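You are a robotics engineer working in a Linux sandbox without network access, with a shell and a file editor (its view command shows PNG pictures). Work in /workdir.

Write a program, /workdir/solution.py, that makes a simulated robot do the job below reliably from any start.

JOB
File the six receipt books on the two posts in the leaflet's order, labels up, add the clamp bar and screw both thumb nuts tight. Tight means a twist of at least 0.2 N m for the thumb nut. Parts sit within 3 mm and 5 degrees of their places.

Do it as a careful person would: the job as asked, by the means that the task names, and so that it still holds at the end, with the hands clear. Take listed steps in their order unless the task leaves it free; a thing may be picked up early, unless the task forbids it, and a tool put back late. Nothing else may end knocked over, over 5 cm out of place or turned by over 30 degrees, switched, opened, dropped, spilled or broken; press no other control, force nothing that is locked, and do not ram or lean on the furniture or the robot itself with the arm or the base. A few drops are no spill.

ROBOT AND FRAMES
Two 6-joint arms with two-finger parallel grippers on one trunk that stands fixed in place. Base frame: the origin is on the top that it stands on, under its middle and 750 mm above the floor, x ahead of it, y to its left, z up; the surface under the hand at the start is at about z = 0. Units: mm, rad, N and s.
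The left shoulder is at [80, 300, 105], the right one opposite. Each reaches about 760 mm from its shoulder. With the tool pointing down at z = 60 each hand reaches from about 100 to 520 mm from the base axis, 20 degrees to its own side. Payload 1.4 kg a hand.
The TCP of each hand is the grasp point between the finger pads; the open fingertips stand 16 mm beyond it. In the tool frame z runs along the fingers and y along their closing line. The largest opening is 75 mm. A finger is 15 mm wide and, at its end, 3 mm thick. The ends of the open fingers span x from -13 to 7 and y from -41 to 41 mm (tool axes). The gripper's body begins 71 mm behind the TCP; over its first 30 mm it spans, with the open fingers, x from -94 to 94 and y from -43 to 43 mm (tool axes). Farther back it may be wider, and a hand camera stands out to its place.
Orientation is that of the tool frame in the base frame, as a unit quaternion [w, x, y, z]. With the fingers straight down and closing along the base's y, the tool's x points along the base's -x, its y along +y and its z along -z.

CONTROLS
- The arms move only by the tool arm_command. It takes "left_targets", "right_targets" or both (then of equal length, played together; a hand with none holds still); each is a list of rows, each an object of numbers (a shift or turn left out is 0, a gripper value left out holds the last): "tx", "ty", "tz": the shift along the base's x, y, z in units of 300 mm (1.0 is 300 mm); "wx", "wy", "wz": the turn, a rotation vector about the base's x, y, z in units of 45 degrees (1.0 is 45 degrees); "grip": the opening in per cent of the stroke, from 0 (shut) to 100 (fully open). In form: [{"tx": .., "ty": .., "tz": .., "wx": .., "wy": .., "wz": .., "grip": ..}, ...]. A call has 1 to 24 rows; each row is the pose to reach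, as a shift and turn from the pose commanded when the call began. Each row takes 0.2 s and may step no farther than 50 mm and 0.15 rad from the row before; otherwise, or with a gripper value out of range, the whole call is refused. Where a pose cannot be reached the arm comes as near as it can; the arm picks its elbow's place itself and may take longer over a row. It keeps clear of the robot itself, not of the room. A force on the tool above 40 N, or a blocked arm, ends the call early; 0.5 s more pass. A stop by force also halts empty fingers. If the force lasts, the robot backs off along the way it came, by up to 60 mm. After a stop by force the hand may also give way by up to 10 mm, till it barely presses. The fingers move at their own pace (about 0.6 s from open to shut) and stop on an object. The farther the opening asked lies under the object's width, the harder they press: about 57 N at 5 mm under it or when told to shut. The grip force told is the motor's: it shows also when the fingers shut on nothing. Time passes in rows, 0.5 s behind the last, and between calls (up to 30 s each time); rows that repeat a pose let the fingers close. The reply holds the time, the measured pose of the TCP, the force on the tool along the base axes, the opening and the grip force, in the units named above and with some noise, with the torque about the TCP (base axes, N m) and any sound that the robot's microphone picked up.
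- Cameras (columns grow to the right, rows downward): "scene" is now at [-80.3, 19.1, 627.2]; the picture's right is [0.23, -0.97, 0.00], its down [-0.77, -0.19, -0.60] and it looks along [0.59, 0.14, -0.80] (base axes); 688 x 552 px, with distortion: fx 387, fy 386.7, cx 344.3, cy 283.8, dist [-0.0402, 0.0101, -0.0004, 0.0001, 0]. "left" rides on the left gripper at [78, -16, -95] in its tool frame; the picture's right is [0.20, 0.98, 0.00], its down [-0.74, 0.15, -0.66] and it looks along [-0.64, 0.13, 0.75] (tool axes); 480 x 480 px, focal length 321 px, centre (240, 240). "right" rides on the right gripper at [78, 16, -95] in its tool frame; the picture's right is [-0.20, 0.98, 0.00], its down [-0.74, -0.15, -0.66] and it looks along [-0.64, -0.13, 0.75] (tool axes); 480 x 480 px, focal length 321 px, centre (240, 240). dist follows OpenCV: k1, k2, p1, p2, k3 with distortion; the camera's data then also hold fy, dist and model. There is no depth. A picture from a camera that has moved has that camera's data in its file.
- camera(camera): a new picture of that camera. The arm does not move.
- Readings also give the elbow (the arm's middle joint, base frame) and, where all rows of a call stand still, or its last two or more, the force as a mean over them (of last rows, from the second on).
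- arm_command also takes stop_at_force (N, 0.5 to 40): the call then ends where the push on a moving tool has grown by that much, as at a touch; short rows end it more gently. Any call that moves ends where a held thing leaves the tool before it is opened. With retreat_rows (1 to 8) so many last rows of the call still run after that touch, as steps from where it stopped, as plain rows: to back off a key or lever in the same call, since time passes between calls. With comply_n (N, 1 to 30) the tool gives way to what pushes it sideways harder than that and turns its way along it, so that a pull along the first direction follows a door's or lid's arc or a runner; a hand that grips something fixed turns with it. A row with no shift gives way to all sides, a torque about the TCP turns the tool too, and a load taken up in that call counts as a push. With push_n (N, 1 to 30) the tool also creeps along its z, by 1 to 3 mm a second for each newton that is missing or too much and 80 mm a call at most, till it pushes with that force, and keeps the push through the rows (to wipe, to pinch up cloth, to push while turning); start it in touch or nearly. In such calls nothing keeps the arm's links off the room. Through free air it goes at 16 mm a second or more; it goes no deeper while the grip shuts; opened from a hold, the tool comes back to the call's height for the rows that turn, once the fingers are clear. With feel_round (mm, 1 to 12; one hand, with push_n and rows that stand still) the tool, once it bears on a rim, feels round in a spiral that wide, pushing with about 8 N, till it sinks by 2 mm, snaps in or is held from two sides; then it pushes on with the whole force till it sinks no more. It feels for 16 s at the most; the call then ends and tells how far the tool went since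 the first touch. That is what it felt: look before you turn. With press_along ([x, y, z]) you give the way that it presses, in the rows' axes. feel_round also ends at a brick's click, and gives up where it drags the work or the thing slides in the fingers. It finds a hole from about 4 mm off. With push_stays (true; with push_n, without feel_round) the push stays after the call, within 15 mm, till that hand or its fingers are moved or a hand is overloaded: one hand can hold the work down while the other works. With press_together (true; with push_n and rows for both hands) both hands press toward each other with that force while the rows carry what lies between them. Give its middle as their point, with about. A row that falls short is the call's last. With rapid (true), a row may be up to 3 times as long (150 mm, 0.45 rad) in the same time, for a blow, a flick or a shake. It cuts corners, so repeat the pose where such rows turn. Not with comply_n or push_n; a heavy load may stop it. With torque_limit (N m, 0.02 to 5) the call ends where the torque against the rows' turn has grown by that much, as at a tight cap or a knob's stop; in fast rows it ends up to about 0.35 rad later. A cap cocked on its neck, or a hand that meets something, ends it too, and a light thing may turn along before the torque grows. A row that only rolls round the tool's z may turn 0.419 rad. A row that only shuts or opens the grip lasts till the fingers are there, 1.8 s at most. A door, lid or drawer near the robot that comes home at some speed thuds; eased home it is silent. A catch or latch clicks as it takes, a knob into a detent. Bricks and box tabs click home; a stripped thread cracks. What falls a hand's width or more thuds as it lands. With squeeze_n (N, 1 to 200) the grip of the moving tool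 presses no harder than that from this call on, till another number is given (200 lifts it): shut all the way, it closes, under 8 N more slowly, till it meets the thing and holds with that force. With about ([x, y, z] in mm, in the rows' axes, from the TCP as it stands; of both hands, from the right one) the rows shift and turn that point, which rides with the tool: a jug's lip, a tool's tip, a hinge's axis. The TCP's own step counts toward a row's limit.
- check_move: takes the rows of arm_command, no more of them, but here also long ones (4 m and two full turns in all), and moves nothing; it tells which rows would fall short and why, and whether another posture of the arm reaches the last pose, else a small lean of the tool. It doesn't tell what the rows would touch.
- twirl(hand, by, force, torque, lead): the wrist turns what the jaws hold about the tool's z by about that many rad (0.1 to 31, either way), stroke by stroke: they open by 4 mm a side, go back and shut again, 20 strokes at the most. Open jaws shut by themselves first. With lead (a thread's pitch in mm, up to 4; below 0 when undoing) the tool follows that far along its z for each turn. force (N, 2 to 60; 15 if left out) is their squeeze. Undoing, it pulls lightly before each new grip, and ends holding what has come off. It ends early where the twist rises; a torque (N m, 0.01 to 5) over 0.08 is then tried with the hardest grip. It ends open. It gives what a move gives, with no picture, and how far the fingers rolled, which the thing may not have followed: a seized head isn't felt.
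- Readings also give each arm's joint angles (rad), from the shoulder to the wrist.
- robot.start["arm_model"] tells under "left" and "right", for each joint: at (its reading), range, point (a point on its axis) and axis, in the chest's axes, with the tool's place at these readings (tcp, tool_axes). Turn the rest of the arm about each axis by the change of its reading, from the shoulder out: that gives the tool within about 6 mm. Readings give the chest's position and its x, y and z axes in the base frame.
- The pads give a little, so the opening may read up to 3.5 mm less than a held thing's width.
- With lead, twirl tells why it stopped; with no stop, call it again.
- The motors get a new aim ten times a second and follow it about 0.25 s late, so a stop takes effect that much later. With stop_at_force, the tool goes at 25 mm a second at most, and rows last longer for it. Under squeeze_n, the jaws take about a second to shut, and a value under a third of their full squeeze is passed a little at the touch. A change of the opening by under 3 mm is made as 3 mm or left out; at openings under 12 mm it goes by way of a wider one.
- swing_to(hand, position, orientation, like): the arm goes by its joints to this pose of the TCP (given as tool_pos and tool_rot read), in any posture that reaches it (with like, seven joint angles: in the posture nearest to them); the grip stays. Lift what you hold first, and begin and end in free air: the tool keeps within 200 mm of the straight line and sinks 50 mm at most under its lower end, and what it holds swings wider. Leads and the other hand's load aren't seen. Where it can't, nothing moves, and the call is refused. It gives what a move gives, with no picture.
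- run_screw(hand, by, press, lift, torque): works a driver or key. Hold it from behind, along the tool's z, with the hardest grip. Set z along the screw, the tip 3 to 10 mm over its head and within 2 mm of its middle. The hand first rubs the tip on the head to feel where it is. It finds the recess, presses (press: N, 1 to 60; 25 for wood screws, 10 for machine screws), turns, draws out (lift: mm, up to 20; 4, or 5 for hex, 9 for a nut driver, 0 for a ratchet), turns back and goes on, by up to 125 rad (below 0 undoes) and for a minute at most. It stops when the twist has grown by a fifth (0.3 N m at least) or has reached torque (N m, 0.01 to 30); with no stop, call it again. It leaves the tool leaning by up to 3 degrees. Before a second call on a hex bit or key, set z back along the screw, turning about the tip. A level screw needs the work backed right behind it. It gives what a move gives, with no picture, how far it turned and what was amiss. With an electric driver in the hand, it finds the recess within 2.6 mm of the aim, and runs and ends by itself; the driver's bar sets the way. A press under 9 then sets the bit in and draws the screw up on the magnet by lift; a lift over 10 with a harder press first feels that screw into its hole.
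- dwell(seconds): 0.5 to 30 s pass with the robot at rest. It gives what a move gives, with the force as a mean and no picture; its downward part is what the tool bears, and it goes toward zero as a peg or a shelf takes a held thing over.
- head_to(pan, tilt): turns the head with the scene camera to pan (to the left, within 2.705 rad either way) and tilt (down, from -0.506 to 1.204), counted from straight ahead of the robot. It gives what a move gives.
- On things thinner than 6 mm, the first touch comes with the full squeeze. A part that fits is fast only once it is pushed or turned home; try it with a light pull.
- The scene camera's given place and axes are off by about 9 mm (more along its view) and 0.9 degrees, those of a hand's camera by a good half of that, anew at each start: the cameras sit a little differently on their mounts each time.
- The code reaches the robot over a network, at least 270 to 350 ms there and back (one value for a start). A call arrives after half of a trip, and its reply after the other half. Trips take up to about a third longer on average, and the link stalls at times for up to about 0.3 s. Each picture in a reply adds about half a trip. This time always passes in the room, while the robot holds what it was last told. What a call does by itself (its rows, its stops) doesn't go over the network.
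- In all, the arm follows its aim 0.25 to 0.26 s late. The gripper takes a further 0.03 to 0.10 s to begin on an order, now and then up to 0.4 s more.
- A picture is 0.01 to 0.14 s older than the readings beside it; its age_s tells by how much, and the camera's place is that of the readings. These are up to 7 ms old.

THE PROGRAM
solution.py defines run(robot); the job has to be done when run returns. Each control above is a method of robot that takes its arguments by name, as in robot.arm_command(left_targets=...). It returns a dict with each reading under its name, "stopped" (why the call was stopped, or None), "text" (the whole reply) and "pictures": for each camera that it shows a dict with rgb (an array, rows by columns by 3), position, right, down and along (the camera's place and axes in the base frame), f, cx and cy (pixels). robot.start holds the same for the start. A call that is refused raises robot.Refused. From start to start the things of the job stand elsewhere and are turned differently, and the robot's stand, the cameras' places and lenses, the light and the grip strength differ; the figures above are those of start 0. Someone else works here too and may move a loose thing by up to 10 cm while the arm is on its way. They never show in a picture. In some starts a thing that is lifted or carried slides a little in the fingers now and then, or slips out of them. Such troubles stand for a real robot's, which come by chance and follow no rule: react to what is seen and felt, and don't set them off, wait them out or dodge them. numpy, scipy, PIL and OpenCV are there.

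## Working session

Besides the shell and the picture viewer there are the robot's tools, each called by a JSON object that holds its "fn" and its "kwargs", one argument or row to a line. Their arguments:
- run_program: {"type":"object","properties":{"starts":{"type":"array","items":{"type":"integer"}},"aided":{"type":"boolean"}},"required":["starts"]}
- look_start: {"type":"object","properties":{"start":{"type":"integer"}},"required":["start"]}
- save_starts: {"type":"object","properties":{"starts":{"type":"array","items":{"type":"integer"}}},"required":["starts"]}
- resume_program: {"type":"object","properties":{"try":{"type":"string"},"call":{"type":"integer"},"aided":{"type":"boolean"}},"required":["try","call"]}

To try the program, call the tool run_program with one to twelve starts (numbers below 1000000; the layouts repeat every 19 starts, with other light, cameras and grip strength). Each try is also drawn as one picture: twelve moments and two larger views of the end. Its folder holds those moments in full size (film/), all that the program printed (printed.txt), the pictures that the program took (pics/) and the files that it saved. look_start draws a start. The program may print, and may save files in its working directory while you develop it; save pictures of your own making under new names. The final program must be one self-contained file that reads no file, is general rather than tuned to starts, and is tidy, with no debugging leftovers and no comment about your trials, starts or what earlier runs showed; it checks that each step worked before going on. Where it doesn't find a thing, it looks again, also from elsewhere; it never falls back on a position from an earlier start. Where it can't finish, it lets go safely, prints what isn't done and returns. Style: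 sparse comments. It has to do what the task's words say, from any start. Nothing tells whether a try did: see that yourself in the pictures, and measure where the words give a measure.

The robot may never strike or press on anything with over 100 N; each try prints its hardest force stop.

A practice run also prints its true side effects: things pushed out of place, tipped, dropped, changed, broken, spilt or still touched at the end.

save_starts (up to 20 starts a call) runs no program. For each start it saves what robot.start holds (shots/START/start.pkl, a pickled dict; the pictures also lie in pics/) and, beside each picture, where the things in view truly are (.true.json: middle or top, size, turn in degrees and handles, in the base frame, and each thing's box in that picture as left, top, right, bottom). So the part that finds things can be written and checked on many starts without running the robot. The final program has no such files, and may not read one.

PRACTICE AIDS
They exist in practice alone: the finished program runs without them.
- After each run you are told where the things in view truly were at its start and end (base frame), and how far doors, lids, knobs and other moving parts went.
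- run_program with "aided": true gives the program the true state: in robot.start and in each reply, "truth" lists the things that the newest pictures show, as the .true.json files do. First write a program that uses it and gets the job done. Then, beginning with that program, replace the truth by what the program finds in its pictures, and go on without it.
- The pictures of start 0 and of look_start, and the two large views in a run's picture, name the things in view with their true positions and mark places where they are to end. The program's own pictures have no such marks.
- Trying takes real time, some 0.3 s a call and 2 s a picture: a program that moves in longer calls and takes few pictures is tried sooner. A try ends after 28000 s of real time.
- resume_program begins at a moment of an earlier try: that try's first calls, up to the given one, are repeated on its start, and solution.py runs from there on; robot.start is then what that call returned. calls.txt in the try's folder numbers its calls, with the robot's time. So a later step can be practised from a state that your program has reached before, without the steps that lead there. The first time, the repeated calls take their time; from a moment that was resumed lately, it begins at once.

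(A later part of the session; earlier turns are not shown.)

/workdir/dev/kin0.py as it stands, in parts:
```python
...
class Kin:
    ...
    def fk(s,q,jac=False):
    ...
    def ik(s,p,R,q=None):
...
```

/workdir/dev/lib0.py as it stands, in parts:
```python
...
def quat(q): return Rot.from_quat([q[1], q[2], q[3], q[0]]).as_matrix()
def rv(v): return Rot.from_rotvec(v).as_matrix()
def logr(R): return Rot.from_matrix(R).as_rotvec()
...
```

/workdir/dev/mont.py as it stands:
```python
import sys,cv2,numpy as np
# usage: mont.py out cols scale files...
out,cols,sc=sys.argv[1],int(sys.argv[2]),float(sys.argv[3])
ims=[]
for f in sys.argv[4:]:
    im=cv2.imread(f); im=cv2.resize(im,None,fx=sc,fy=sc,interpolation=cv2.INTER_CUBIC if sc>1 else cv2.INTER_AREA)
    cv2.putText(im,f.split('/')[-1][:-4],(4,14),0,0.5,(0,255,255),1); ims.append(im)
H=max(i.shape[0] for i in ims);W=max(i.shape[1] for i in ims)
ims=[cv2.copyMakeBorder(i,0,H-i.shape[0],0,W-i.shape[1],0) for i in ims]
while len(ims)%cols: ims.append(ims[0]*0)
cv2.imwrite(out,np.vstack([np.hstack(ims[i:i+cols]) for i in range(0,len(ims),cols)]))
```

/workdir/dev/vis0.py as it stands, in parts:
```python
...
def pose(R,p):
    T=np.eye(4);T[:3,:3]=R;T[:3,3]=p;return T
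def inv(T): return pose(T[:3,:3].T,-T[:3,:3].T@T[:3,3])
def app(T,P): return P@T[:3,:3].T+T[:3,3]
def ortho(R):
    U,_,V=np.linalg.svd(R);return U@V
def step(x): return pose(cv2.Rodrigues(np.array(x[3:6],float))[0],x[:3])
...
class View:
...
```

```bash
cd /workdir; cat > dev/t2.py <<'EOF'
import sys;sys.path.insert(0,'dev')
from vis0 import *
from kin0 import Kin
np.set_printoptions(linewidth=200,suppress=True,precision=2)
st,log=pickle.load(open('runs/004_start6/log.pkl','rb'))
out=pickle.load(open('/tmp/cal.pkl','rb'))
K=Kin(st['arm_model']['right'],np.array(st['chest position']))
B={0:(339,-310,-79),3:(256,-324,-82),5:(421,-297,-83)}
W={k:pose(rv([0,0,np.radians(a)]),[x,y,20]) for k,(x,y,a) in B.items()}
f=np.array([321.2]*2);c=np.array([239.5]*2)
def pix(P):return P[:,:2]/P[:,2:]*f+c
def resid(C,k,o,Wk): 
    return ((pix(app(C@Wk,o['E'][:,:3]))-o['q'])*o['n']).sum(1)*np.sqrt(o['w'])
Cs=[res[0][0]@inv(W[0]) for _,_,res in out]
for it in range(8):
    for k in (3,5):
        ok=[i for i in range(len(out)) if out[i][2][k][1]['w'].sum()>80]
        s=least_squares(lambda x:np.concatenate([resid(Cs[i],k,out[i][2][k][1],W[k]@step([x[0],x[1],0,0,0,x[2]])) for i in ok]),np.zeros(3),loss='cauchy',f_scale=.5 if it else 3)
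        x=s.x;W[k]=W[k]@step([x[0],x[1],0,0,0,x[2]])
    rms=[]
    for i,(_,_,res) in enumerate(out):
        s=least_squares(lambda x:np.concatenate([resid(step(x)@Cs[i],k,res[k][1],W[k]) for k in B if res[k][1]['w'].sum()>80]),np.zeros(6),loss='cauchy',f_scale=.5,x_scale=[1,1,1,.01,.01,.01])
        Cs[i]=step(s.x)@Cs[i];rms.append(np.sqrt(np.mean(s.fun**2)))
print(np.array(rms))
data=[]
for (rep,Tr,res),C in zip(out,Cs):
    Tt=pose(quat(rep['right_tool_rot']),rep['right_tool_pos'])
    data.append((np.array(rep['right_joint angles'])[[0,1,3,4,5,6]],Tt,Tr,inv(C)))
pickle.dump(data,open('/tmp/cal2.pkl','wb'))
X=np.mean([inv(d[1])@d[2] for d in data],0);print(X, np.std([inv(d[1])@d[2] for d in data],0)[:3,3]);X[:3,:3]=ortho(X[:3,:3])
for i,(q,Tt,Tr,Tv) in enumerate(data):
    a=Tr@inv(X);b=Tv@inv(X)
    qa,_=K.ik(a[:3,3],a[:3,:3],q);qb,_=K.ik(b[:3,3],b[:3,:3],q)
    print(i,q,'dq',np.degrees(qb-qa),'dp',b[:3,3]-a[:3,3],'read',a[:3,3],'book0 vs all',(inv(Cs[i]@W[0])@out[i][2][0][0])[:3,3])
EOF
time python3 dev/t2.py
```

```text
[0.2  0.14 0.16 0.16 0.17 0.16 0.24 0.25 0.31 0.38 0.14 0.23 0.11 0.45 0.53 0.19 0.23 0.18 0.17 0.16 0.18 0.23 0.22 0.16 0.8  0.15 0.21 0.14 0.2  0.14 0.12 0.14 0.23 0.27 0.24 0.25 0.13 0.12 0.47
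 0.43 0.11 0.11 0.13 0.13 0.22 0.27 0.27 0.23 0.12 0.14 0.14 0.14 0.12 0.13 0.13 0.13 0.14 0.14 0.23 0.14 0.12 0.14 0.13 0.12 0.17 0.12 0.12]
[[ -0.2   -0.74  -0.64  77.37]
 [  0.98  -0.15  -0.13  15.72]
 [ -0.    -0.66   0.75 -94.74]
 [  0.     0.     0.     1.  ]] [0.32 0.56 0.24]
0 [-0.09  0.34  1.62  1.26  1.28 -0.58] dq [ 0.13 -1.2   1.88 -2.59 -1.53  0.6 ] dp [ 2.45  5.3  -2.04] read [ 363.54 -303.05   79.23] book0 vs all [ 0.14  0.04 -0.24]
1 [ 0.15  0.41  1.5   1.42  1.87 -0.23] dq [ 0.14 -0.88  2.17 -3.19 -0.98  0.94] dp [ 2.14  4.45 -7.83] read [ 358.83 -312.26  105.63] book0 vs all [ 0.13 -0.03  0.08]
2 [ 0.34 -0.02  1.74  1.4   1.86 -0.04] dq [ 0.77 -0.68  1.21 -2.15 -0.55  1.43] dp [ 2.13  6.82 -4.18] read [ 292.02 -268.9   157.87] book0 vs all [-0.16 -0.59  1.09]
3 [ 0.1   0.07  1.92  1.09  1.69 -0.54] dq [ 0.54 -1.24  1.68 -2.26 -1.35  0.86] dp [ 0.89  7.06 -3.16] read [ 328.19 -314.3    86.28] book0 vs all [0.21 0.02 0.  ]
4 [ 0.24 -0.07  1.97  1.18  1.79 -0.08] dq [ 0.76 -0.93  1.34 -2.26 -0.57  1.37] dp [ 2.24  6.4  -3.55] read [ 286.97 -283.87  109.34] book0 vs all [-0.   -0.3   0.36]
5 [-0.47  0.23  1.72  1.26  1.22  0.95] dq [-1.56 -0.58  1.78 -2.67 -0.36 -0.97] dp [ 0.24 -8.49 -5.09] read [ 361.01 -348.65  113.76] book0 vs all [-0.13  0.04  1.16]
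6 [ 0.13 -0.06  1.87  1.3   1.82  0.71] dq [-0.48 -1.18  1.53 -2.59 -0.12  0.25] dp [ 4.24 -0.94 -2.78] read [ 291.6  -283.68  125.  ] book0 vs all [-0.46 -0.32  0.79]
7 [ 0.07 -0.05  1.99  1.08  1.68  0.38] dq [ 0.02 -1.1   1.4  -2.54 -0.22  0.49] dp [ 4.4   1.37 -1.88] read [ 305.37 -286.46   93.24] book0 vs all [-0.31 -0.52  0.84]
8 [-0.37  0.34  1.79  1.2   1.13  0.65] dq [-0.74 -1.49  2.62 -4.1  -0.18  0.1 ] dp [ 2.44 -4.22 -5.78] read [ 349.13 -309.83   73.17] book0 vs all [ 0.18 -0.12  0.29]
9 [ 0.13  0.04  1.78  1.33  1.61 -1.38] dq [ 0.3  -2.64  3.27 -2.42 -2.14  0.86] dp [-6.21  6.92 -4.56] read [ 335.5  -313.05  125.91] book0 vs all [-0.23  0.31 -1.15]
10 [-0.5  -0.04  2.04  1.01  1.22  1.1 ] dq [-2.24 -0.67  1.8  -2.56 -0.89 -1.62] dp [-1.05 -9.43 -3.64] read [ 338.76 -344.05  102.43] book0 vs all [-0.06 -0.03  0.56]
11 [-0.07  0.05  1.7   1.43  1.59  0.48] dq [-0.52 -1.31  1.93 -3.04 -0.27  0.35] dp [ 4.5  -1.47 -4.15] read [ 298.72 -297.19  146.33] book0 vs all [-0.06 -0.1   0.45]
12 [-0.02  0.18  1.74  1.31  1.42 -1.37] dq [ 0.36 -2.43  3.12 -2.5  -1.82  0.72] dp [-4.06  7.43 -2.4 ] read [ 349.15 -323.61   93.41] book0 vs all [-0.03  0.02 -0.1 ]
13 [ 0.14  0.34  1.62  1.29  1.63 -0.9 ] dq [ 0.57 -2.34  3.87 -4.14 -1.62  1.38] dp [-2.37  8.11 -6.61] read [ 366.8  -300.18   81.53] book0 vs all [ 1.5  -0.21  1.61]
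14 [-0.04  0.05  1.81  1.23  1.55 -1.6 ] dq [ 0.16 -2.53  3.28 -2.19 -2.07  0.59] dp [-5.77  7.07 -3.98] read [ 356.38 -353.18  115.9 ] book0 vs all [ 0.38 -0.22  0.9 ]
15 [-0.04 -0.02  1.9   1.23  1.53 -2.05] dq [-0.41 -3.21  3.78 -1.86 -1.99  0.34] dp [-9.76  4.09 -3.54] read [ 353.12 -343.43  111.52] book0 vs all [ 0.21 -0.08  0.47]
16 [ 0.19 -0.31  2.24  0.98  1.77 -1.15] dq [ 1.06 -2.05  2.05 -1.52 -1.28  1.65] dp [-3.9   7.51 -3.97] read [ 293.91 -327.14  100.07] book0 vs all [-0.07  0.01 -0.02]
17 [ 0.43  0.08  1.9   1.13  1.98 -0.91] dq [ 0.86 -1.12  2.   -1.86 -1.38  1.58] dp [-4.89  6.6  -6.46] read [ 344.48 -277.49  110.89] book0 vs all [ 0.19 -0.07  0.  ]
18 [-0.04 -0.02  1.97  1.06  1.5  -1.25] dq [ 0.44 -2.23  2.59 -2.1  -1.67  0.94] dp [-3.16  7.44 -2.24] read [ 340.91 -342.51   92.64] book0 vs all [-0.02  0.1  -0.16]
19 [ 0.18 -0.5   2.01  1.41  1.63  0.09] dq [ 1.49 -1.19  0.85 -1.82  0.05  2.1 ] dp [ 3.17  6.03 -0.64] read [ 204.5  -278.67  168.55] book0 vs all [-0.38 -1.2   1.17]
20 [ 0.13  0.3   1.68  1.36  1.68 -1.46] dq [ 0.33 -2.74  4.16 -3.43 -2.2   0.91] dp [-6.97  7.11 -6.49] read [ 361.49 -322.08   85.92] book0 vs all [ 0.   -0.06  0.51]
21 [-0.13  0.15  1.85  1.25  1.65  0.97] dq [-0.79 -1.47  2.29 -3.32  0.23 -0.23] dp [ 2.59 -4.7  -4.71] read [ 316.37 -308.17   78.52] book0 vs all [-0.17 -0.06  0.59]
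22 [ 0.03 -0.05  1.83  1.24  1.67 -1.25] dq [ 0.87 -2.51  3.17 -2.49 -1.51  1.38] dp [-4.13  8.64 -4.74] read [ 337.3  -351.05  142.99] book0 vs all [ 0.13 -0.16  0.4 ]
23 [ 0.03  0.01  1.78  1.31  1.52 -0.57] dq [ 0.62 -1.46  1.72 -2.3  -1.19  1.03] dp [ 1.43  6.87 -2.28] read [ 306.85 -308.1   131.75] book0 vs all [ 0.07  0.08 -0.11]
24 [-0.12  0.32  1.66  1.37  1.51  1.24] dq [-1.33 -1.52  2.92 -3.66 -0.12 -0.91] dp [ 0.93 -6.81 -6.01] read [ 353.81 -283.1    82.36] book0 vs all [ 0.28 -1.04 -3.71]
25 [ 0.22  0.2   1.83  1.19  1.85 -1.43] dq [ 0.35 -2.5   3.79 -2.91 -2.17  0.93] dp [-8.23  5.89 -7.27] read [ 368.36 -321.48   88.47] book0 vs all [-0.02 -0.06  0.16]
26 [-0.35  0.07  1.82  1.23  1.35  0.11] dq [-0.82 -0.59  1.14 -2.41 -1.18 -0.35] dp [ 4.76 -2.37 -2.6 ] read [ 309.42 -345.48  111.18] book0 vs all [ 0.19  0.29 -0.52]
27 [ 0.24 -0.34  2.01  1.25  1.75 -0.94] dq [ 1.49 -1.76  1.67 -1.45 -1.02  2.1 ] dp [-3.09  8.6  -3.25] read [ 275.67 -312.37  155.98] book0 vs all [-0.06  0.04 -0.06]
28 [ 0.18 -0.2   1.98  1.27  1.67 -1.23] dq [ 1.16 -2.28  2.37 -1.76 -1.58  1.61] dp [-5.01  8.69 -4.04] read [ 295.33 -314.81  137.  ] book0 vs all [-0.11  0.2  -0.37]
29 [-0.33 -0.05  1.88  1.26  1.23 -0.61] dq [ 0.04 -1.55  1.41 -2.03 -1.38  0.59] dp [3.03 3.7  0.37] read [ 292.74 -346.    122.56] book0 vs all [-0.03 -0.12  0.08]
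30 [ 0.12  0.04  1.89  1.22  1.57 -1.45] dq [ 0.3  -2.48  2.91 -1.97 -1.94  0.97] dp [-6.5   6.45 -3.06] read [ 339.61 -310.13   98.26] book0 vs all [-0.04  0.09 -0.4 ]
31 [ 0.12  0.05  1.88  1.22  1.57 -1.45] dq [ 0.07 -2.49  3.06 -2.18 -2.23  0.61] dp [-6.16  6.17 -3.83] read [ 341.35 -310.07   99.67] book0 vs all [ 0.07 -0.08  0.21]
32 [ 0.12  0.06  1.87  1.22  1.57 -1.45] dq [ 0.28 -2.52  3.11 -2.25 -2.08  0.96] dp [-6.37  6.79 -3.71] read [ 344.5  -309.89   98.93] book0 vs all [ 2.1  -0.45  2.15]
33 [ 0.12  0.07  1.86  1.22  1.57 -1.45] dq [ 0.02 -2.68  3.36 -2.44 -2.41  0.51] dp [-6.43  6.49 -4.18] read [ 347.32 -309.9    99.66] book0 vs all [ 2.83 -0.42  2.3 ]
34 [ 0.12  0.07  1.86  1.22  1.57 -1.45] dq [ 0.38 -2.49  3.18 -2.33 -2.07  0.99] dp [-6.31  7.28 -4.01] read [ 346.97 -310.     99.55] book0 vs all [ 2.44 -0.48  2.55]
35 [ 0.12  0.06  1.87  1.22  1.57 -1.45] dq [ 0.05 -2.67  3.36 -2.49 -2.35  0.63] dp [-6.32  6.46 -4.31] read [ 344.33 -309.95   99.57] book0 vs all [ 3.85 -0.54  3.01]
36 [ 0.12  0.05  1.88  1.22  1.57 -1.45] dq [ 0.1  -2.52  3.04 -2.1  -2.24  0.64] dp [-6.44  6.31 -3.63] read [ 340.95 -309.68   98.98] book0 vs all [ 0.02 -0.03  0.04]
37 [ 0.12  0.04  1.89  1.22  1.57 -1.45] dq [ 0.22 -2.5   3.01 -2.08 -2.05  0.81] dp [-6.46  6.37 -3.56] read [ 338.83 -309.7    99.87] book0 vs all [-0.03  0.05 -0.26]
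38 [ 0.13  0.02  1.9   1.22  1.57 -1.45] dq [ 0.28 -2.63  3.09 -2.21 -2.06  0.97] dp [-6.42  6.63 -3.55] read [ 335.11 -309.94   99.82] book0 vs all [-0.17  0.25 -0.83]
39 [ 0.13  0.01  1.92  1.22  1.57 -1.45] dq [ 0.24 -2.65  3.19 -2.29 -2.09  0.93] dp [-6.54  6.55 -4.04] read [ 331.81 -310.     99.6 ] book0 vs all [-0.13  0.26 -0.76]
40 [ 0.13  0.01  1.91  1.22  1.57 -1.45] dq [ 0.4  -2.47  2.89 -1.96 -1.93  0.99] dp [-6.52  6.78 -3.39] read [ 332.39 -310.1   100.03] book0 vs all [ 0.    0.04 -0.18]
41 [ 0.13  0.02  1.9   1.22  1.57 -1.45] dq [ 0.38 -2.45  2.86 -1.95 -1.97  0.97] dp [-6.41  6.85 -3.24] read [ 334.71 -309.87   99.35] book0 vs all [-0.01  0.04 -0.21]
42 [ 0.12  0.04  1.89  1.22  1.57 -1.45] dq [ 0.37 -2.49  2.94 -2.01 -2.07  0.87] dp [-6.49  7.12 -3.36] read [ 337.95 -309.77   99.47] book0 vs all [-0.07  0.12 -0.51]
43 [ 0.13  0.04  1.89  1.22  1.57 -1.44] dq [ 0.34 -2.42  2.86 -1.96 -1.98  0.96] dp [-6.4   6.68 -3.22] read [ 338.61 -307.42   99.71] book0 vs all [-0.02  0.09 -0.44]
44 [ 0.14  0.04  1.89  1.22  1.57 -1.43] dq [ 0.03 -2.43  2.83 -1.94 -2.3   0.54] dp [-6.22  6.06 -3.24] read [ 338.84 -304.11   99.62] book0 vs all [ 2.09 -0.51  1.98]
45 [ 0.15  0.04  1.89  1.22  1.57 -1.42] dq [ 0.02 -2.42  2.88 -1.99 -2.28  0.54] dp [-6.3   5.91 -3.51] read [ 338.55 -301.06   99.85] book0 vs all [ 1.79 -0.48  1.82]
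46 [ 0.15  0.04  1.89  1.22  1.57 -1.43] dq [ 0.29 -2.44  2.89 -2.   -2.31  0.57] dp [-6.34  7.33 -3.47] read [ 338.68 -302.52   99.62] book0 vs all [ 1.79 -0.48  1.86]
47 [ 0.14  0.04  1.89  1.22  1.57 -1.44] dq [ 0.29 -2.44  2.93 -2.07 -2.35  0.58] dp [-6.18  7.53 -3.64] read [ 338.96 -306.19   99.68] book0 vs all [ 1.79 -0.45  1.73]
48 [ 0.13  0.04  1.89  1.22  1.57 -1.45] dq [ 0.56 -2.42  2.82 -1.9  -1.97  0.97] dp [-6.46  7.74 -3.02] read [ 339.3  -308.48   99.49] book0 vs all [-0.01  0.07 -0.37]
49 [ 0.12  0.04  1.89  1.22  1.57 -1.46] dq [ 0.51 -2.48  2.94 -2.   -2.02  0.88] dp [-6.45  7.71 -3.31] read [ 339.68 -311.92   99.55] book0 vs all [-0.1   0.12 -0.57]
50 [ 0.1   0.04  1.89  1.22  1.57 -1.47] dq [ 0.61 -2.48  2.93 -1.97 -1.97  0.99] dp [-6.51  8.05 -3.2 ] read [ 340.   -315.02   99.45] book0 vs all [-0.11  0.12 -0.54]
51 [ 0.1   0.04  1.89  1.22  1.57 -1.48] dq [ 0.48 -2.53  3.03 -2.07 -2.07  0.82] dp [-6.4   7.8  -3.51] read [ 339.81 -317.56   99.21] book0 vs all [-0.1   0.09 -0.43]
52 [ 0.1   0.04  1.89  1.22  1.57 -1.48] dq [ 0.23 -2.55  3.07 -2.09 -1.99  0.85] dp [-6.59  6.34 -3.51] read [ 339.94 -315.91   99.4 ] book0 vs all [-0.03  0.04 -0.25]
53 [ 0.11  0.04  1.89  1.22  1.57 -1.46] dq [ 0.31 -2.47  2.92 -1.98 -1.93  0.93] dp [-6.43  6.52 -3.22] read [ 339.46 -312.78   99.32] book0 vs all [-0.06  0.08 -0.43]
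54 [ 0.12  0.04  1.89  1.22  1.57 -1.46] dq [ 0.21 -2.46  2.97 -2.05 -2.05  0.82] dp [-6.39  6.32 -3.51] read [ 339.23 -310.37   99.44] book0 vs all [-0.07  0.08 -0.43]
55 [ 0.12  0.04  1.88  1.23  1.57 -1.45] dq [ 0.26 -2.49  3.01 -2.06 -2.03  0.86] dp [-6.52  6.49 -3.54] read [ 339.61 -310.18  101.23] book0 vs all [-0.07  0.1  -0.49]
56 [ 0.12  0.04  1.87  1.24  1.57 -1.46] dq [ 0.33 -2.46  2.93 -2.02 -2.02  0.9 ] dp [-6.35  6.78 -3.4 ] read [ 338.89 -310.52  103.16] book0 vs all [-0.1   0.14 -0.64]
57 [ 0.12  0.04  1.85  1.25  1.57 -1.45] dq [ 0.07 -2.54  3.06 -2.14 -2.25  0.57] dp [-6.27  6.23 -3.74] read [ 339.95 -310.1   106.92] book0 vs all [ 0.04 -0.08  0.2 ]
58 [ 0.12  0.04  1.86  1.24  1.57 -1.45] dq [ 0.04 -2.53  3.13 -2.24 -2.27  0.57] dp [-6.2   6.15 -4.09] read [ 340.64 -309.9   106.65] book0 vs all [ 1.68 -0.37  1.59]
59 [ 0.12  0.04  1.87  1.23  1.57 -1.45] dq [ 0.21 -2.55  3.04 -2.08 -2.07  0.75] dp [-6.51  6.33 -3.48] read [ 339.65 -309.78  103.83] book0 vs all [-0.15  0.11 -0.54]
60 [ 0.12  0.04  1.88  1.22  1.57 -1.45] dq [ 0.17 -2.52  3.   -2.03 -2.1   0.72] dp [-6.53  6.25 -3.42] read [ 339.85 -309.74  100.7 ] book0 vs all [-0.05  0.06 -0.34]
61 [ 0.12  0.04  1.89  1.21  1.57 -1.45] dq [ 0.3  -2.54  3.02 -2.01 -2.02  0.88] dp [-6.85  6.59 -3.34] read [ 340.08 -309.96   98.69] book0 vs all [-0.08  0.13 -0.57]
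62 [ 0.12  0.04  1.9   1.2   1.57 -1.45] dq [ 0.33 -2.44  2.91 -2.01 -2.02  0.86] dp [-6.35  6.8  -3.33] read [ 339.5  -310.15   95.43] book0 vs all [-0.07  0.11 -0.49]
63 [ 0.12  0.04  1.91  1.19  1.57 -1.45] dq [ 0.37 -2.48  2.92 -1.98 -1.95  0.96] dp [-6.54  6.76 -3.12] read [ 339.64 -310.02   92.76] book0 vs all [-0.03  0.05 -0.3 ]
64 [ 0.12  0.04  1.91  1.19  1.57 -1.45] dq [ 0.31 -2.63  3.18 -2.3  -2.03  1.  ] dp [-6.49  6.74 -3.66] read [ 339.13 -309.94   93.21] book0 vs all [-0.22  0.28 -0.91]
65 [ 0.12  0.04  1.9   1.2   1.57 -1.45] dq [ 0.27 -2.5   2.96 -2.03 -2.06  0.82] dp [-6.44  6.62 -3.28] read [ 339.71 -309.94   95.62] book0 vs all [-0.05  0.07 -0.37]
66 [ 0.12  0.04  1.89  1.21  1.57 -1.45] dq [ 0.23 -2.5   2.93 -2.01 -2.03  0.81] dp [-6.4   6.34 -3.15] read [ 339.61 -309.66   98.17] book0 vs all [ 0.    0.02 -0.18]
real	0m2.637s
user	0m3.741s
sys	0m0.052s
```

```bash
cd /workdir; cat > dev/t3.py <<'EOF'
import sys;sys.path.insert(0,'dev')
from vis0 import *
from kin0 import Kin
np.set_printoptions(linewidth=200,suppress=True,precision=2)
st,log=pickle.load(open('runs/004_start6/log.pkl','rb'))
K=Kin(st['arm_model']['right'],np.array(st['chest position']))
data=pickle.load(open('/tmp/cal2.pkl','rb'))
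X=np.mean([inv(d[1])@d[2] for d in data],0);X[:3,:3]=ortho(X[:3,:3])
D=[];qp=K.q0
for i,(q,Tt,Tr,Tv) in enumerate(data):
    a=Tr@inv(X);qa,_=K.ik(a[:3,3],a[:3,:3],q)
    p,R,J,ax,pt=K.fk(qa,True)
    coms=[(pt[1]+pt[2])/2,(pt[2]+pt[3])/2,pt[4],p+R@[-40,0,-110]];ms=[1.2,1.0,.45,1.0];first=[1,2,3,5]
    tau=np.array([sum(m*np.cross((c-pt[j])/1000,[0,0,-9.8])@ax[j] for c,m,f in zip(coms,ms,first) if f>=j) for j in range(6)])
    D.append((qa,tau,np.sign(qa-qp),Tv));qp=qa
D=[d for i,d in enumerate(D[:31]) if i not in(13,14,24)]
def res(x,use):
    o=[]
    for qa,tau,sg,Tv in D:
        q=qa+np.radians(x[:6]+use[0]*x[12:18]*tau+use[1]*x[18:24]*sg+use[2]*x[30:36]*np.tanh(tau*5)+use[3]*x[36:42]*(qa-K.q0))
        p,R=K.fk(q);M=step(np.r_[x[24:27],np.radians(x[27:30])]*[1,1,1,1,1,1])@pose(R,p)@step(np.r_[x[6:9],np.radians(x[9:12])])
        b=Tv@inv(X);o.append(np.r_[b[:3,3]-M[:3,3],np.degrees(logr(b[:3,:3]@M[:3,:3].T))*3])
    return np.r_[np.ravel(o),x[:24]*0.05,x[24:30]*[1,1,1,5,5,2],x[30:]*.05]
for use in [(0,0,0,0),(1,0,0,0),(1,1,0,0),(1,1,1,0),(1,1,0,1)]:
    s=least_squares(res,np.zeros(42),args=(use,));r=s.fun[:-42].reshape(-1,6)
    print(use,'rms',r.std(0)/[1,1,1,3,3,3]);print('  off',s.x[:6],'cam',s.x[6:12],'\n  comp',s.x[12:18],'back',s.x[18:24],'world',s.x[24:30],'\n  gplay',s.x[30:36],'scale',s.x[36:])
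print(np.array([d[1] for d in D[:4]]))
EOF
time python3 dev/t3.py
```

```text
(0, 0, 0, 0) rms [0.45 0.57 0.73 0.26 0.27 0.21]
  off [ 0.78  0.05  0.33 -1.62 -0.82  0.93] cam [-6.9   2.31  2.02 -0.01 -0.91 -0.86] 
  comp [-0.  0.  0.  0.  0.  0.] back [-0.  0.  0. -0. -0. -0.] world [-1.22  1.38 -0.16  0.07 -0.2  -1.28] 
  gplay [0. 0. 0. 0. 0. 0.] scale [0. 0. 0. 0. 0. 0.]
(1, 0, 0, 0) rms [0.38 0.59 0.66 0.24 0.27 0.16]
  off [ 0.46 -0.5   2.38 -1.91 -0.88  0.88] cam [-7.07  2.28  1.79  0.01 -0.93 -0.9 ] 
  comp [ 0.    0.05 -0.32  0.85 -0.02 15.1 ] back [-0. -0.  0. -0.  0. -0.] world [-1.02  1.26  0.08  0.02 -0.22 -1.04] 
  gplay [0. 0. 0. 0. 0. 0.] scale [0. 0. 0. 0. 0. 0.]
(1, 1, 0, 0) rms [0.38 0.57 0.62 0.24 0.27 0.15]
  off [ 0.51 -0.46  2.29 -2.02 -0.9   0.87] cam [-7.13  2.28  1.27  0.   -0.93 -0.89] 
  comp [ 0.    0.06 -0.29  0.81 -0.11 11.29] back [-0.06 -0.03 -0.01  0.02 -0.02 -0.02] world [-1.04  1.2   0.01  0.   -0.22 -1.08] 
  gplay [0. 0. 0. 0. 0. 0.] scale [0. 0. 0. 0. 0. 0.]
(1, 1, 1, 0) rms [0.35 0.57 0.61 0.24 0.26 0.14]
  off [ 0.49 -0.21  1.52 -2.04 -0.88  0.87] cam [-7.14  2.3   1.25  0.01 -0.94 -0.89] 
  comp [-0.    0.04 -0.44  0.07 -1.92  0.54] back [-0.05 -0.04 -0.01  0.01 -0.01 -0.02] world [-1.02  1.18 -0.07  0.01 -0.21 -1.06] 
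  gplay [ 0.   -0.2   1.52  0.34  0.46  2.78] scale [0. 0. 0. 0. 0. 0.]
(1, 1, 0, 1) rms [0.51 0.59 0.63 0.21 0.2  0.12]
  off [  0.09 -10.95   6.86  -2.73  -0.83   0.96] cam [-6.52  2.55 -1.25 -0.06 -0.67 -1.01] 
  comp [ 0.    1.27 -1.01  1.57  9.62  7.99] back [-0.07 -0.03  0.    0.01 -0.02 -0.03] world [-0.78  1.2   0.13  0.02 -0.2  -0.73] 
  gplay [ 0.  0. -0. -0. -0. -0.] scale [ 0.03 -8.5  -0.05  0.75  5.47  0.06]
[[ 0.    7.45  4.78  0.01  0.14 -0.01]
 [ 0.    7.78  4.66 -0.14 -0.17  0.01]
 [ 0.    4.85  4.97  0.17 -0.16  0.01]
 [ 0.    5.52  5.    0.26 -0.08  0.01]]
real	0m7.643s
user	0m11.379s
sys	0m0.052s
```

```bash
cd /workdir; python3 - <<'EOF'
import pickle,numpy as np
st,log=pickle.load(open('runs/004_start6/log.pkl','rb'))
for k,e,r in [l for l in log if l[0]=='move'][-11:]:
    print(r['right_tool_pos'],r['right_joint angles'],r['right_wrist_force'],r['right_ft_torque'],r['right_opening'])
EOF
P=runs/004_start6/pics; python3 dev/mont.py pics/a.png 3 1 $P/165_right.png $P/173_right.png $P/185_right.png
```

```text
[405.0, -25.7, 63.3] [0.679, 0.574, 0.0, 1.318, 0.972, 1.676, 0.332] [2.5, 2.7, 0.4] [0.0, 0.02, 0.02] 75.0
[405.3, -28.4, 64.8] [0.675, 0.571, 0.0, 1.316, 0.979, 1.679, 0.33] [-2.4, -1.0, -0.8] [0.06, -0.11, -0.02] 4.4
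[402.6, -26.8, 64.8] [0.695, 0.487, 0.0, 1.456, 0.845, 1.719, 0.361] [14.1, 6.1, -0.1] [-0.06, 0.54, 0.12] 4.6
[382.4, -24.8, 64.4] [0.74, 0.408, 0.0, 1.58, 0.782, 1.766, 0.426] [13.1, 3.4, 0.0] [0.16, 0.32, -0.04] 4.6
[352.7, -22.9, 64.2] [0.798, 0.332, 0.0, 1.684, 0.759, 1.789, 0.48] [10.8, 2.7, 0.2] [0.14, 0.23, -0.02] 4.6
[321.2, -21.0, 64.5] [0.866, 0.26, 0.0, 1.777, 0.75, 1.813, 0.541] [10.6, 2.3, 1.0] [0.13, 0.28, 0.03] 4.6
[320.4, -19.8, 65.1] [0.859, 0.251, 0.0, 1.789, 0.716, 1.724, 0.262] [7.9, 0.8, -0.1] [0.43, -0.09, -0.25] 4.6
[319.9, -18.3, 66.0] [0.853, 0.244, 0.0, 1.796, 0.7, 1.625, -0.037] [7.7, 0.2, -0.4] [0.5, 0.11, -0.16] 4.6
[319.8, -16.5, 67.1] [0.845, 0.244, 0.0, 1.791, 0.71, 1.518, -0.333] [7.1, -0.5, -4.6] [0.33, 0.56, -0.27] 4.6
[292.3, -28.1, 62.0] [0.86, 0.243, 0.0, 1.794, 0.817, 1.477, -0.344] [1.2, -0.2, -1.7] [0.03, -0.1, -0.07] 75.0
[289.6, -28.9, 133.4] [0.864, 0.215, 0.0, 1.543, 1.103, 1.475, -0.347] [-2.7, -4.8, -3.4] [0.02, -0.1, -0.01] 75.0
```

View /workdir/pics/a.png

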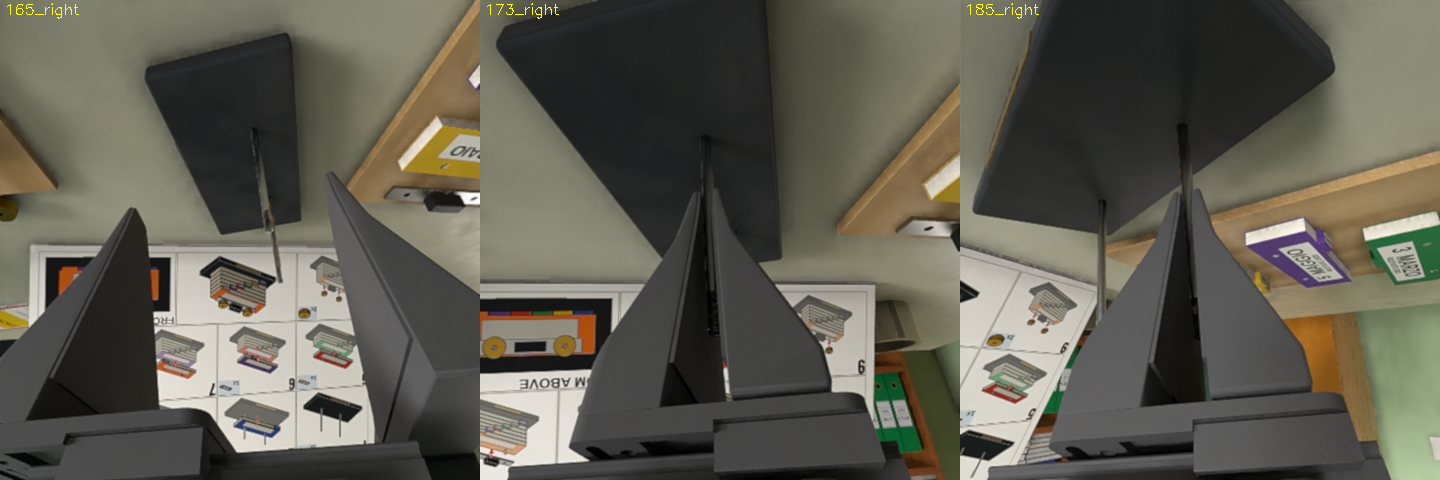

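```bash
cd /workdir; cat > dev/t4.py <<'EOF'
import sys;sys.path.insert(0,'dev')
from vis0 import *
np.set_printoptions(linewidth=200,suppress=True,precision=4)
ims={}
for h in('left','right'):
    Xs=[];ims[h]=[]
    for s in range(19):
        st=pickle.load(open(f'shots/{s}/start.pkl','rb'))
        v=View(st['pictures'][h]);Xs.append(inv(pose(quat(st[h+'_tool_rot']),st[h+'_tool_pos']))@v.T);ims[h].append(v.rgb)
    print(h,np.mean(Xs,0)[:3],np.std(Xs,0)[:3,3],np.std(Xs,0)[:3,:3].max())
o=np.hstack([np.mean(ims[h],0) for h in ims]).astype(np.uint8)
cv2.imwrite('pics/a.png',o[130:,:,::-1])
EOF
python3 dev/t4.py
```

```text
left [[  0.2032  -0.7385  -0.6429  77.6216]
 [  0.9791   0.153    0.1336 -16.1199]
 [ -0.0003  -0.6567   0.7542 -94.6176]] [0.7565 0.9162 0.1958] 0.0012623964839087148
right [[ -0.2026  -0.7386  -0.6429  77.7765]
 [  0.9793  -0.1525  -0.1333  16.2927]
 [  0.0004  -0.6566   0.7542 -94.7943]] [0.686  0.4235 0.169 ] 0.001248297503266174
```

View /workdir/pics/a.png

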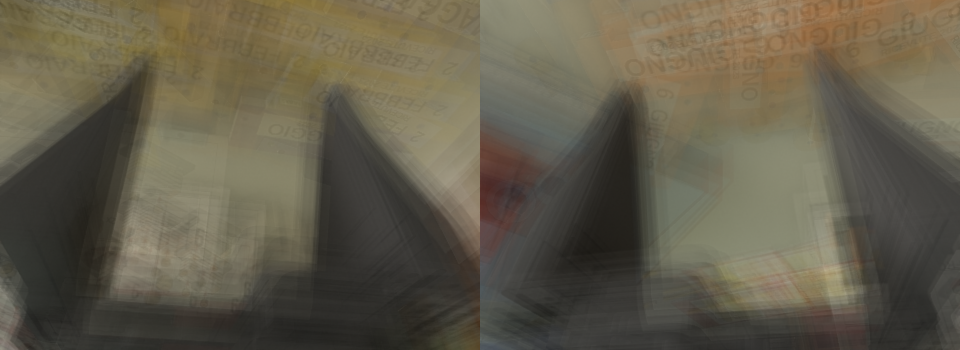

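```bash
cd /workdir; cat > dev/t5.py <<'EOF'
import sys;sys.path.insert(0,'dev')
from vis0 import *
np.set_printoptions(linewidth=200,suppress=True,precision=2)
st,log=pickle.load(open('runs/004_start6/log.pkl','rb'))
print((inv(pose(quat(st['right_tool_rot']),st['right_tool_pos']))@View(st['pictures']['right']).T)[:3,3])
data=pickle.load(open('/tmp/cal2.pkl','rb'))
X=np.array([(inv(d[1])@d[2])[:3,3] for d in data]);print(X[[0,1,2,3,4,5,6,7,30,31,32,33,34,35,43,44,45,46,47,48,49,55,56,57,58,59]].T)
for s in range(8):
    st=pickle.load(open(f'shots/{s}/start.pkl','rb'))
    print([ (inv(pose(quat(st[h+'_tool_rot']),st[h+'_tool_pos']))@View(st['pictures'][h]).T)[:3,3] for h in('left','right')], st['arm_model']['left']['tcp'],st['left_tool_pos'])
EOF
python3 dev/t5.py
```

```text
[ 77.06  16.69 -94.88]
[[ 77.17  77.24  77.01  77.12  77.07  78.54  77.66  76.99  77.35  77.28  77.67  77.73  77.53  77.69  77.55  77.68  77.13  77.29  77.39  77.09  76.99  77.72  77.52  77.48  77.25  77.25]
 [ 16.34  16.29  16.48  15.87  16.71  16.54  16.84  16.36  15.46  15.55  15.4   15.37  15.37  15.39  15.47  15.44  15.48  15.45  15.55  15.45  15.75  15.04  15.14  15.71  15.5   15.57]
 [-94.55 -94.77 -94.48 -94.59 -94.63 -94.57 -94.93 -94.7  -94.54 -94.81 -94.38 -94.91 -94.81 -94.71 -94.87 -94.58 -94.87 -94.67 -94.67 -94.57 -94.97 -94.91 -94.51 -94.64 -95.11 -94.97]]
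[array([ 76.9 , -15.17, -94.64]), array([ 78.5 ,  16.83, -94.57])] [397.4, 296.5, 4.9] [397.3, 296.4, 110.0]
[array([ 77.92, -15.33, -94.75]), array([ 78.66,  16.68, -94.83])] [397.0, 296.9, 5.3] [397.0, 297.0, 110.2]
[array([ 77.31, -15.47, -94.83]), array([ 77.89,  16.88, -94.81])] [397.3, 296.7, -1.8] [397.4, 296.7, 103.2]
[array([ 76.61, -16.78, -94.62]), array([ 76.8 ,  16.44, -94.93])] [398.6, 296.7, -3.2] [398.5, 296.6, 101.8]
[array([ 78.6 , -14.93, -94.72]), array([ 78.51,  16.33, -94.92])] [395.3, 296.9, 5.2] [395.4, 296.7, 110.2]
[array([ 78.08, -15.39, -94.62]), array([ 78.37,  16.28, -94.8 ])] [396.2, 296.9, 4.3] [396.2, 297.0, 109.3]
[array([ 76.61, -16.67, -94.94]), array([ 77.06,  16.69, -94.88])] [397.6, 296.4, 4.6] [397.6, 296.5, 109.5]
[array([ 78.84, -15.72, -94.65]), array([ 78.52,  15.89, -94.48])] [398.4, 296.5, 8.9] [398.3, 296.4, 113.9]
```

```bash
mkdir -p /workdir/src && cd /workdir && cat > src/10_geom.py <<'EOF'
"""Files six receipt books on a two-post base, adds the clamp bar and tightens both thumb nuts."""
import itertools

import cv2
import numpy as np
from numpy.linalg import norm
from scipy.spatial.transform import Rotation

rad = np.radians
X, Y, Z = np.eye(3)


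def rot(v):
    return cv2.Rodrigues(np.array(v, float))[0]


def rotvec(R):
    return Rotation.from_matrix(R).as_rotvec()


def pose(p=(0, 0, 0), R=None):
    T = np.eye(4)
    T[:3, 3] = p
    if R is not None:
        T[:3, :3] = R
    return T


def turn(v):
    return pose(R=rot(v))


def inv(T):
    return pose(-T[:3, :3].T @ T[:3, 3], T[:3, :3].T)


def apply(T, P):
    return np.asarray(P, float) @ T[:3, :3].T + T[:3, 3]


def nudge(x):
    return pose(x[:3], rot(x[3:6]))


def unit(v):
    return v / (norm(v, axis=-1, keepdims=True) + 1e-12)


def ortho(R):
    U, _, V = np.linalg.svd(R)
    return U @ V


def wrap(a):
    return (a + np.pi) % (2 * np.pi) - np.pi


def yaw_of(T):
    return np.arctan2(T[1, 0], T[0, 0])


def tilt_of(T):
    return np.arccos(np.clip(T[2, 2], -1, 1))


def flat(x, y, z, yaw):
    return pose([x, y, z], rot(Z * yaw))


def gap(A, B):
    """Shift and turn, in the outer frame's axes, that take A to B."""
    return np.r_[B[:3, 3] - A[:3, 3], rotvec(B[:3, :3] @ A[:3, :3].T)]


def moved(T, x):
    return pose(T[:3, 3] + x[:3], rot(x[3:6]) @ T[:3, :3])


def raised(T, dz):
    return pose(Z * dz) @ T


def corners(lo, hi):
    return np.array(list(itertools.product(*zip(lo, hi))), float)


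DOWN = pose(R=np.diag([-1.0, 1.0, -1.0]))


def downward(p, yaw, pitch=0.0):
    """Tool pose with the camera looking toward yaw; a positive pitch leans the fingers that way."""
    return pose(p) @ turn(Z * yaw) @ turn(-Y * pitch) @ DOWN


class Failed(Exception):
    """A step did not work and may be tried anew."""
EOF
cat > dev/rec.py <<'EOF'


import pickle
class Rec:
    def __init__(s, robot):
        s._r = robot; s.start = robot.start; s.Refused = robot.Refused; s.log = []; s.truth = {}
    def __getattr__(s, name):
        f = getattr(s._r, name)
        def call(**kw):
            rep = f(**kw); s.log.append((name, kw, rep))
            return rep
        return call
    def save(s):
        def pack(r):
            r = dict(r); r['pictures'] = {c: {**p, 'rgb': cv2.imencode('.png', p['rgb'])[1]} for c, p in r.get('pictures', {}).items()}
            return r
        pickle.dump((pack(s.start), [(n, k, pack(r)) for n, k, r in s.log]), open('log.pkl', 'wb'))
EOF
cat > src/20_arm.py <<'EOF'


JOINTS = [0, 1, 3, 4, 5, 6]
CAMERA_AT = {'left': [77.7, -16.2, -94.7], 'right': [77.7, 16.2, -94.7]}


class Arm:
    """One arm. Poses are true ones: the readings corrected by the calibration."""

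    def __init__(self, robot, side):
        self.robot, self.side = robot, side
        start = robot.start
        model, chest = start['arm_model'][side], np.array(start['chest position'])
        self.home = np.array(model['at'])[JOINTS]
        self.limits = np.array(model['range'])[JOINTS]
        self.points = np.array(model['point'])[JOINTS] + chest
        self.axes = unit(np.array(model['axis'])[JOINTS])
        self.tool = pose(np.array(model['tcp']) + chest, ortho(np.array(model['tool_axes']).T))
        self.foot = self.points[0, :2]
        self.offsets = np.zeros(6)
        self.gain = np.ones(3)
        self.held = None
        self.note(start)
        camera = camera_pose(start['pictures'][side])
        self.given_mount = pose(CAMERA_AT[side], self.read[:3, :3].T @ camera[:3, :3])
        self.mount = self.given_mount.copy()
        self.camera_shifts = [camera[:3, 3] - (self.read @ self.given_mount)[:3, 3]]

    def chain(self, q):
        """Tool pose at these joint angles, and its Jacobian."""
        T, axes, points = np.eye(4), [], []
        for axis, point, angle in zip(self.axes, self.points, q - self.home):
            axes.append(T[:3, :3] @ axis)
            points.append(apply(T, point))
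            R = rot(axis * angle)
            T = T @ pose(point - R @ point, R)
        T, axes = T @ self.tool, np.array(axes)
        return T, np.vstack([np.cross(axes, T[:3, 3] - points).T, axes.T])

    def angles(self, T, q):
        scale = np.array([1, 1, 1, 200, 200, 200])
        for _ in range(16):
            now, J = self.chain(q)
            error, J = gap(now, T) * scale, J * scale[:, None]
            if norm(error) < 0.03:
                return q
            step = np.linalg.solve(J.T @ J + 10 * np.eye(6), J.T @ error)
            q = q + step * min(1, 0.6 / abs(step).max())
        return None

    def solve(self, T, margin=0.03):
        """Joint angles that reach a true pose, or None."""
        x, y = apply(T, [-44, 0, -165])[:2] - self.foot
        azimuth = np.arctan2(y, x)
        if np.hypot(x, y) > 530:
            return None
        across = rot(Z * azimuth) @ Y
        roll = np.arctan2(T[:3, 0] @ across, T[:3, 1] @ across)
        q = self.home.copy()
        q[0], q[5] = azimuth * np.sign(self.axes[0, 2]), -roll * np.sign(self.axes[5, 2])
        q = self.angles(T, q)
        if q is None:
            return None
        q = q - self.offsets
        return q if self.room(q) > margin else None

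    def room(self, q):
        """How far the joints are from their ends and the elbow from straight."""
        return min((q - self.limits[:, 0]).min(), (self.limits[:, 1] - q).min(), (q[2] - 0.35) / 2)

    def reach(self, T, most=50):
        """Joint angles for a pose, with the fingers leaning outward as far as that needs."""
        out = unit(np.r_[T[:2, 3] - self.foot, 0])
        for lean in range(0, most + 1, 3):
            q = self.solve(moved(T, np.r_[0, 0, 0, np.cross(out, Z) * rad(lean)]))
            if q is not None:
                return q
        return None

    def pose_at(self, q):
        return self.chain(q + self.offsets)[0]

    def note(self, reply):
        def get(name):
            return np.array(reply[f'{self.side}_{name}'], float)

        self.read = pose(get('tool_pos'), Rotation.from_quat(np.roll(get('tool_rot'), -1)).as_matrix())
        rough = get('joint angles')[JOINTS]
        fine = self.angles(self.read, rough)
        self.q = rough if fine is None else fine
        self.opening, self.force = float(get('opening')), get('wrist_force')
        self.reply = reply
        return reply

    @property
    def pose(self):
        return self.pose_at(self.q)

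    def rows(self, steps, grip=None, **options):
        """Runs shifts and turns counted from the present command."""
        rows = []
        for step in steps:
            row = dict(zip(('tx', 'ty', 'tz', 'wx', 'wy', 'wz'), np.r_[step[:3] / 300, step[3:] / rad(45)].tolist()))
            if grip is not None:
                row['grip'] = float(np.clip(grip / 0.75, 0, 100))
            rows.append(row)
        return self.note(self.robot.arm_command(**{f'{self.side}_targets': rows}, **options))

    def follow(self, path, speed=40, grip=None, **options):
        """Moves through joint configurations; returns why it was stopped, if it was."""
        poses, last = [], self.q
        for q in path:
            step = gap(self.chain(last)[0], self.chain(q)[0])
            count = int(max(norm(step[:3]) / speed, abs(q - last).max() / 0.1, norm(step[3:]) / 0.12)) + 1
            poses += [self.chain(last + (q - last) * (i + 1) / count)[0] for i in range(count)]
            last = q
        for i in range(0, len(poses), 24):
            stopped = self.rows([gap(self.read, T) for T in poses[i:i + 24]], grip, **options)['stopped']
            if stopped:
                return stopped
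        return None

    def grip(self, opening, **options):
        self.rows([np.zeros(6)], opening, **options)

    def look(self):
        picture = self.robot.camera(camera=self.side)['pictures'][self.side]
        camera = camera_pose(picture)
        self.camera_shifts.append(camera[:3, 3] - (self.read @ self.given_mount)[:3, 3])
        read = pose(-np.median(self.camera_shifts, 0)) @ camera @ inv(self.given_mount)
        q = self.angles(read, self.q)
        if q is not None:
            self.read, self.q = read, q
        return picture


def camera_pose(picture):
    return pose(picture['position'], ortho(np.array([picture[k] for k in ('right', 'down', 'along')]).T))
EOF
cat > /tmp/exp.py <<'EOF'

def run(robot):
    robot = Rec(robot)
    L, R = Arm(robot, 'left'), Arm(robot, 'right')
    def go(a, T, grip=None):
        q = a.reach(T)
        if q is None: print('unreachable', T[:3, 3]); return False
        s = a.follow([q], grip=grip); s = a.follow([q])
        print(a.side, np.round(T[:3, 3]), np.round(gap(T, a.pose)[:3], 1), np.round(np.degrees(gap(T, a.pose)[3:]), 1), s, len(robot.log))
        return True
    def aim(a, P, yaw, pitch, dist):
        T = downward([0, 0, 0], rad(yaw), rad(pitch))
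        c = T @ a.mount; d = c[:3, :3] @ unit(np.array([0, -0.3, 1]))
        T = pose(np.array(P) - d * dist - c[:3, 3]) @ T
        if go(a, T): a.look()
    try:
        go(L, downward([140, 500, 150], rad(68))); go(R, downward([140, -500, 150], rad(-68)))
        robot.camera(camera='scene')
        robot.head_to(pan=0.0, tilt=1.0); robot.camera(camera='scene')
        # start 7
        go(L, downward([340, 250, 150], rad(0)))
        for yaw, pitch in ((-20, 0), (-100, 0), (60, 0), (-20, -15)):
            aim(L, [332, 211, 20], yaw, pitch, 210)
        for yaw, pitch, d in ((-20, 10, 170), (-100, 0, 150), (60, 0, 150), (-20, 30, 150)):
            aim(L, [513, 130, 8], yaw, pitch, d)
        go(L, downward([380, 150, 160], rad(-30)))
        for yaw, pitch, d in ((-40, 10, 260), (-90, 10, 260), (0, 15, 260), (-60, 35, 290)):
            aim(L, [438, -21, 30], yaw, pitch, d)
        go(L, downward([300, 300, 150], rad(0)))
        go(R, downward([340, -250, 150], rad(0)))
        for yaw, pitch in ((0, 0), (-90, 0), (90, 0), (0, -15)):
            aim(R, [362, -282, 20], yaw, pitch, 210)
        for yaw, pitch, d in ((0, 15, 150), (80, 0, 150), (0, 40, 160)):
            aim(R, [511, -263, 16], yaw, pitch, d)
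        go(R, downward([380, -150, 160], rad(30)))
        for yaw, pitch, d in ((40, 10, 260), (90, 10, 260), (0, 15, 260), (60, 35, 290)):
            aim(R, [438, -21, 30], yaw, pitch, d)
        go(R, downward([220, -130, 130], rad(60)))
        for g in (75, 48, 25, 0):
            R.grip(g); R.look()
        R.grip(75)
        go(R, downward([220, -60, 60], rad(0)))
        go(L, downward([220, 130, 130], rad(-90), rad(30))); L.look()
        go(R, downward([220, -60, 60], rad(90))); L.look()
        for g in (48, 25, 0):
            L.grip(g); L.look()
    finally:
        robot.save()
EOF
cat src/10_geom.py src/20_arm.py dev/rec.py /tmp/exp.py > solution.py
```

```text
(no output)
```

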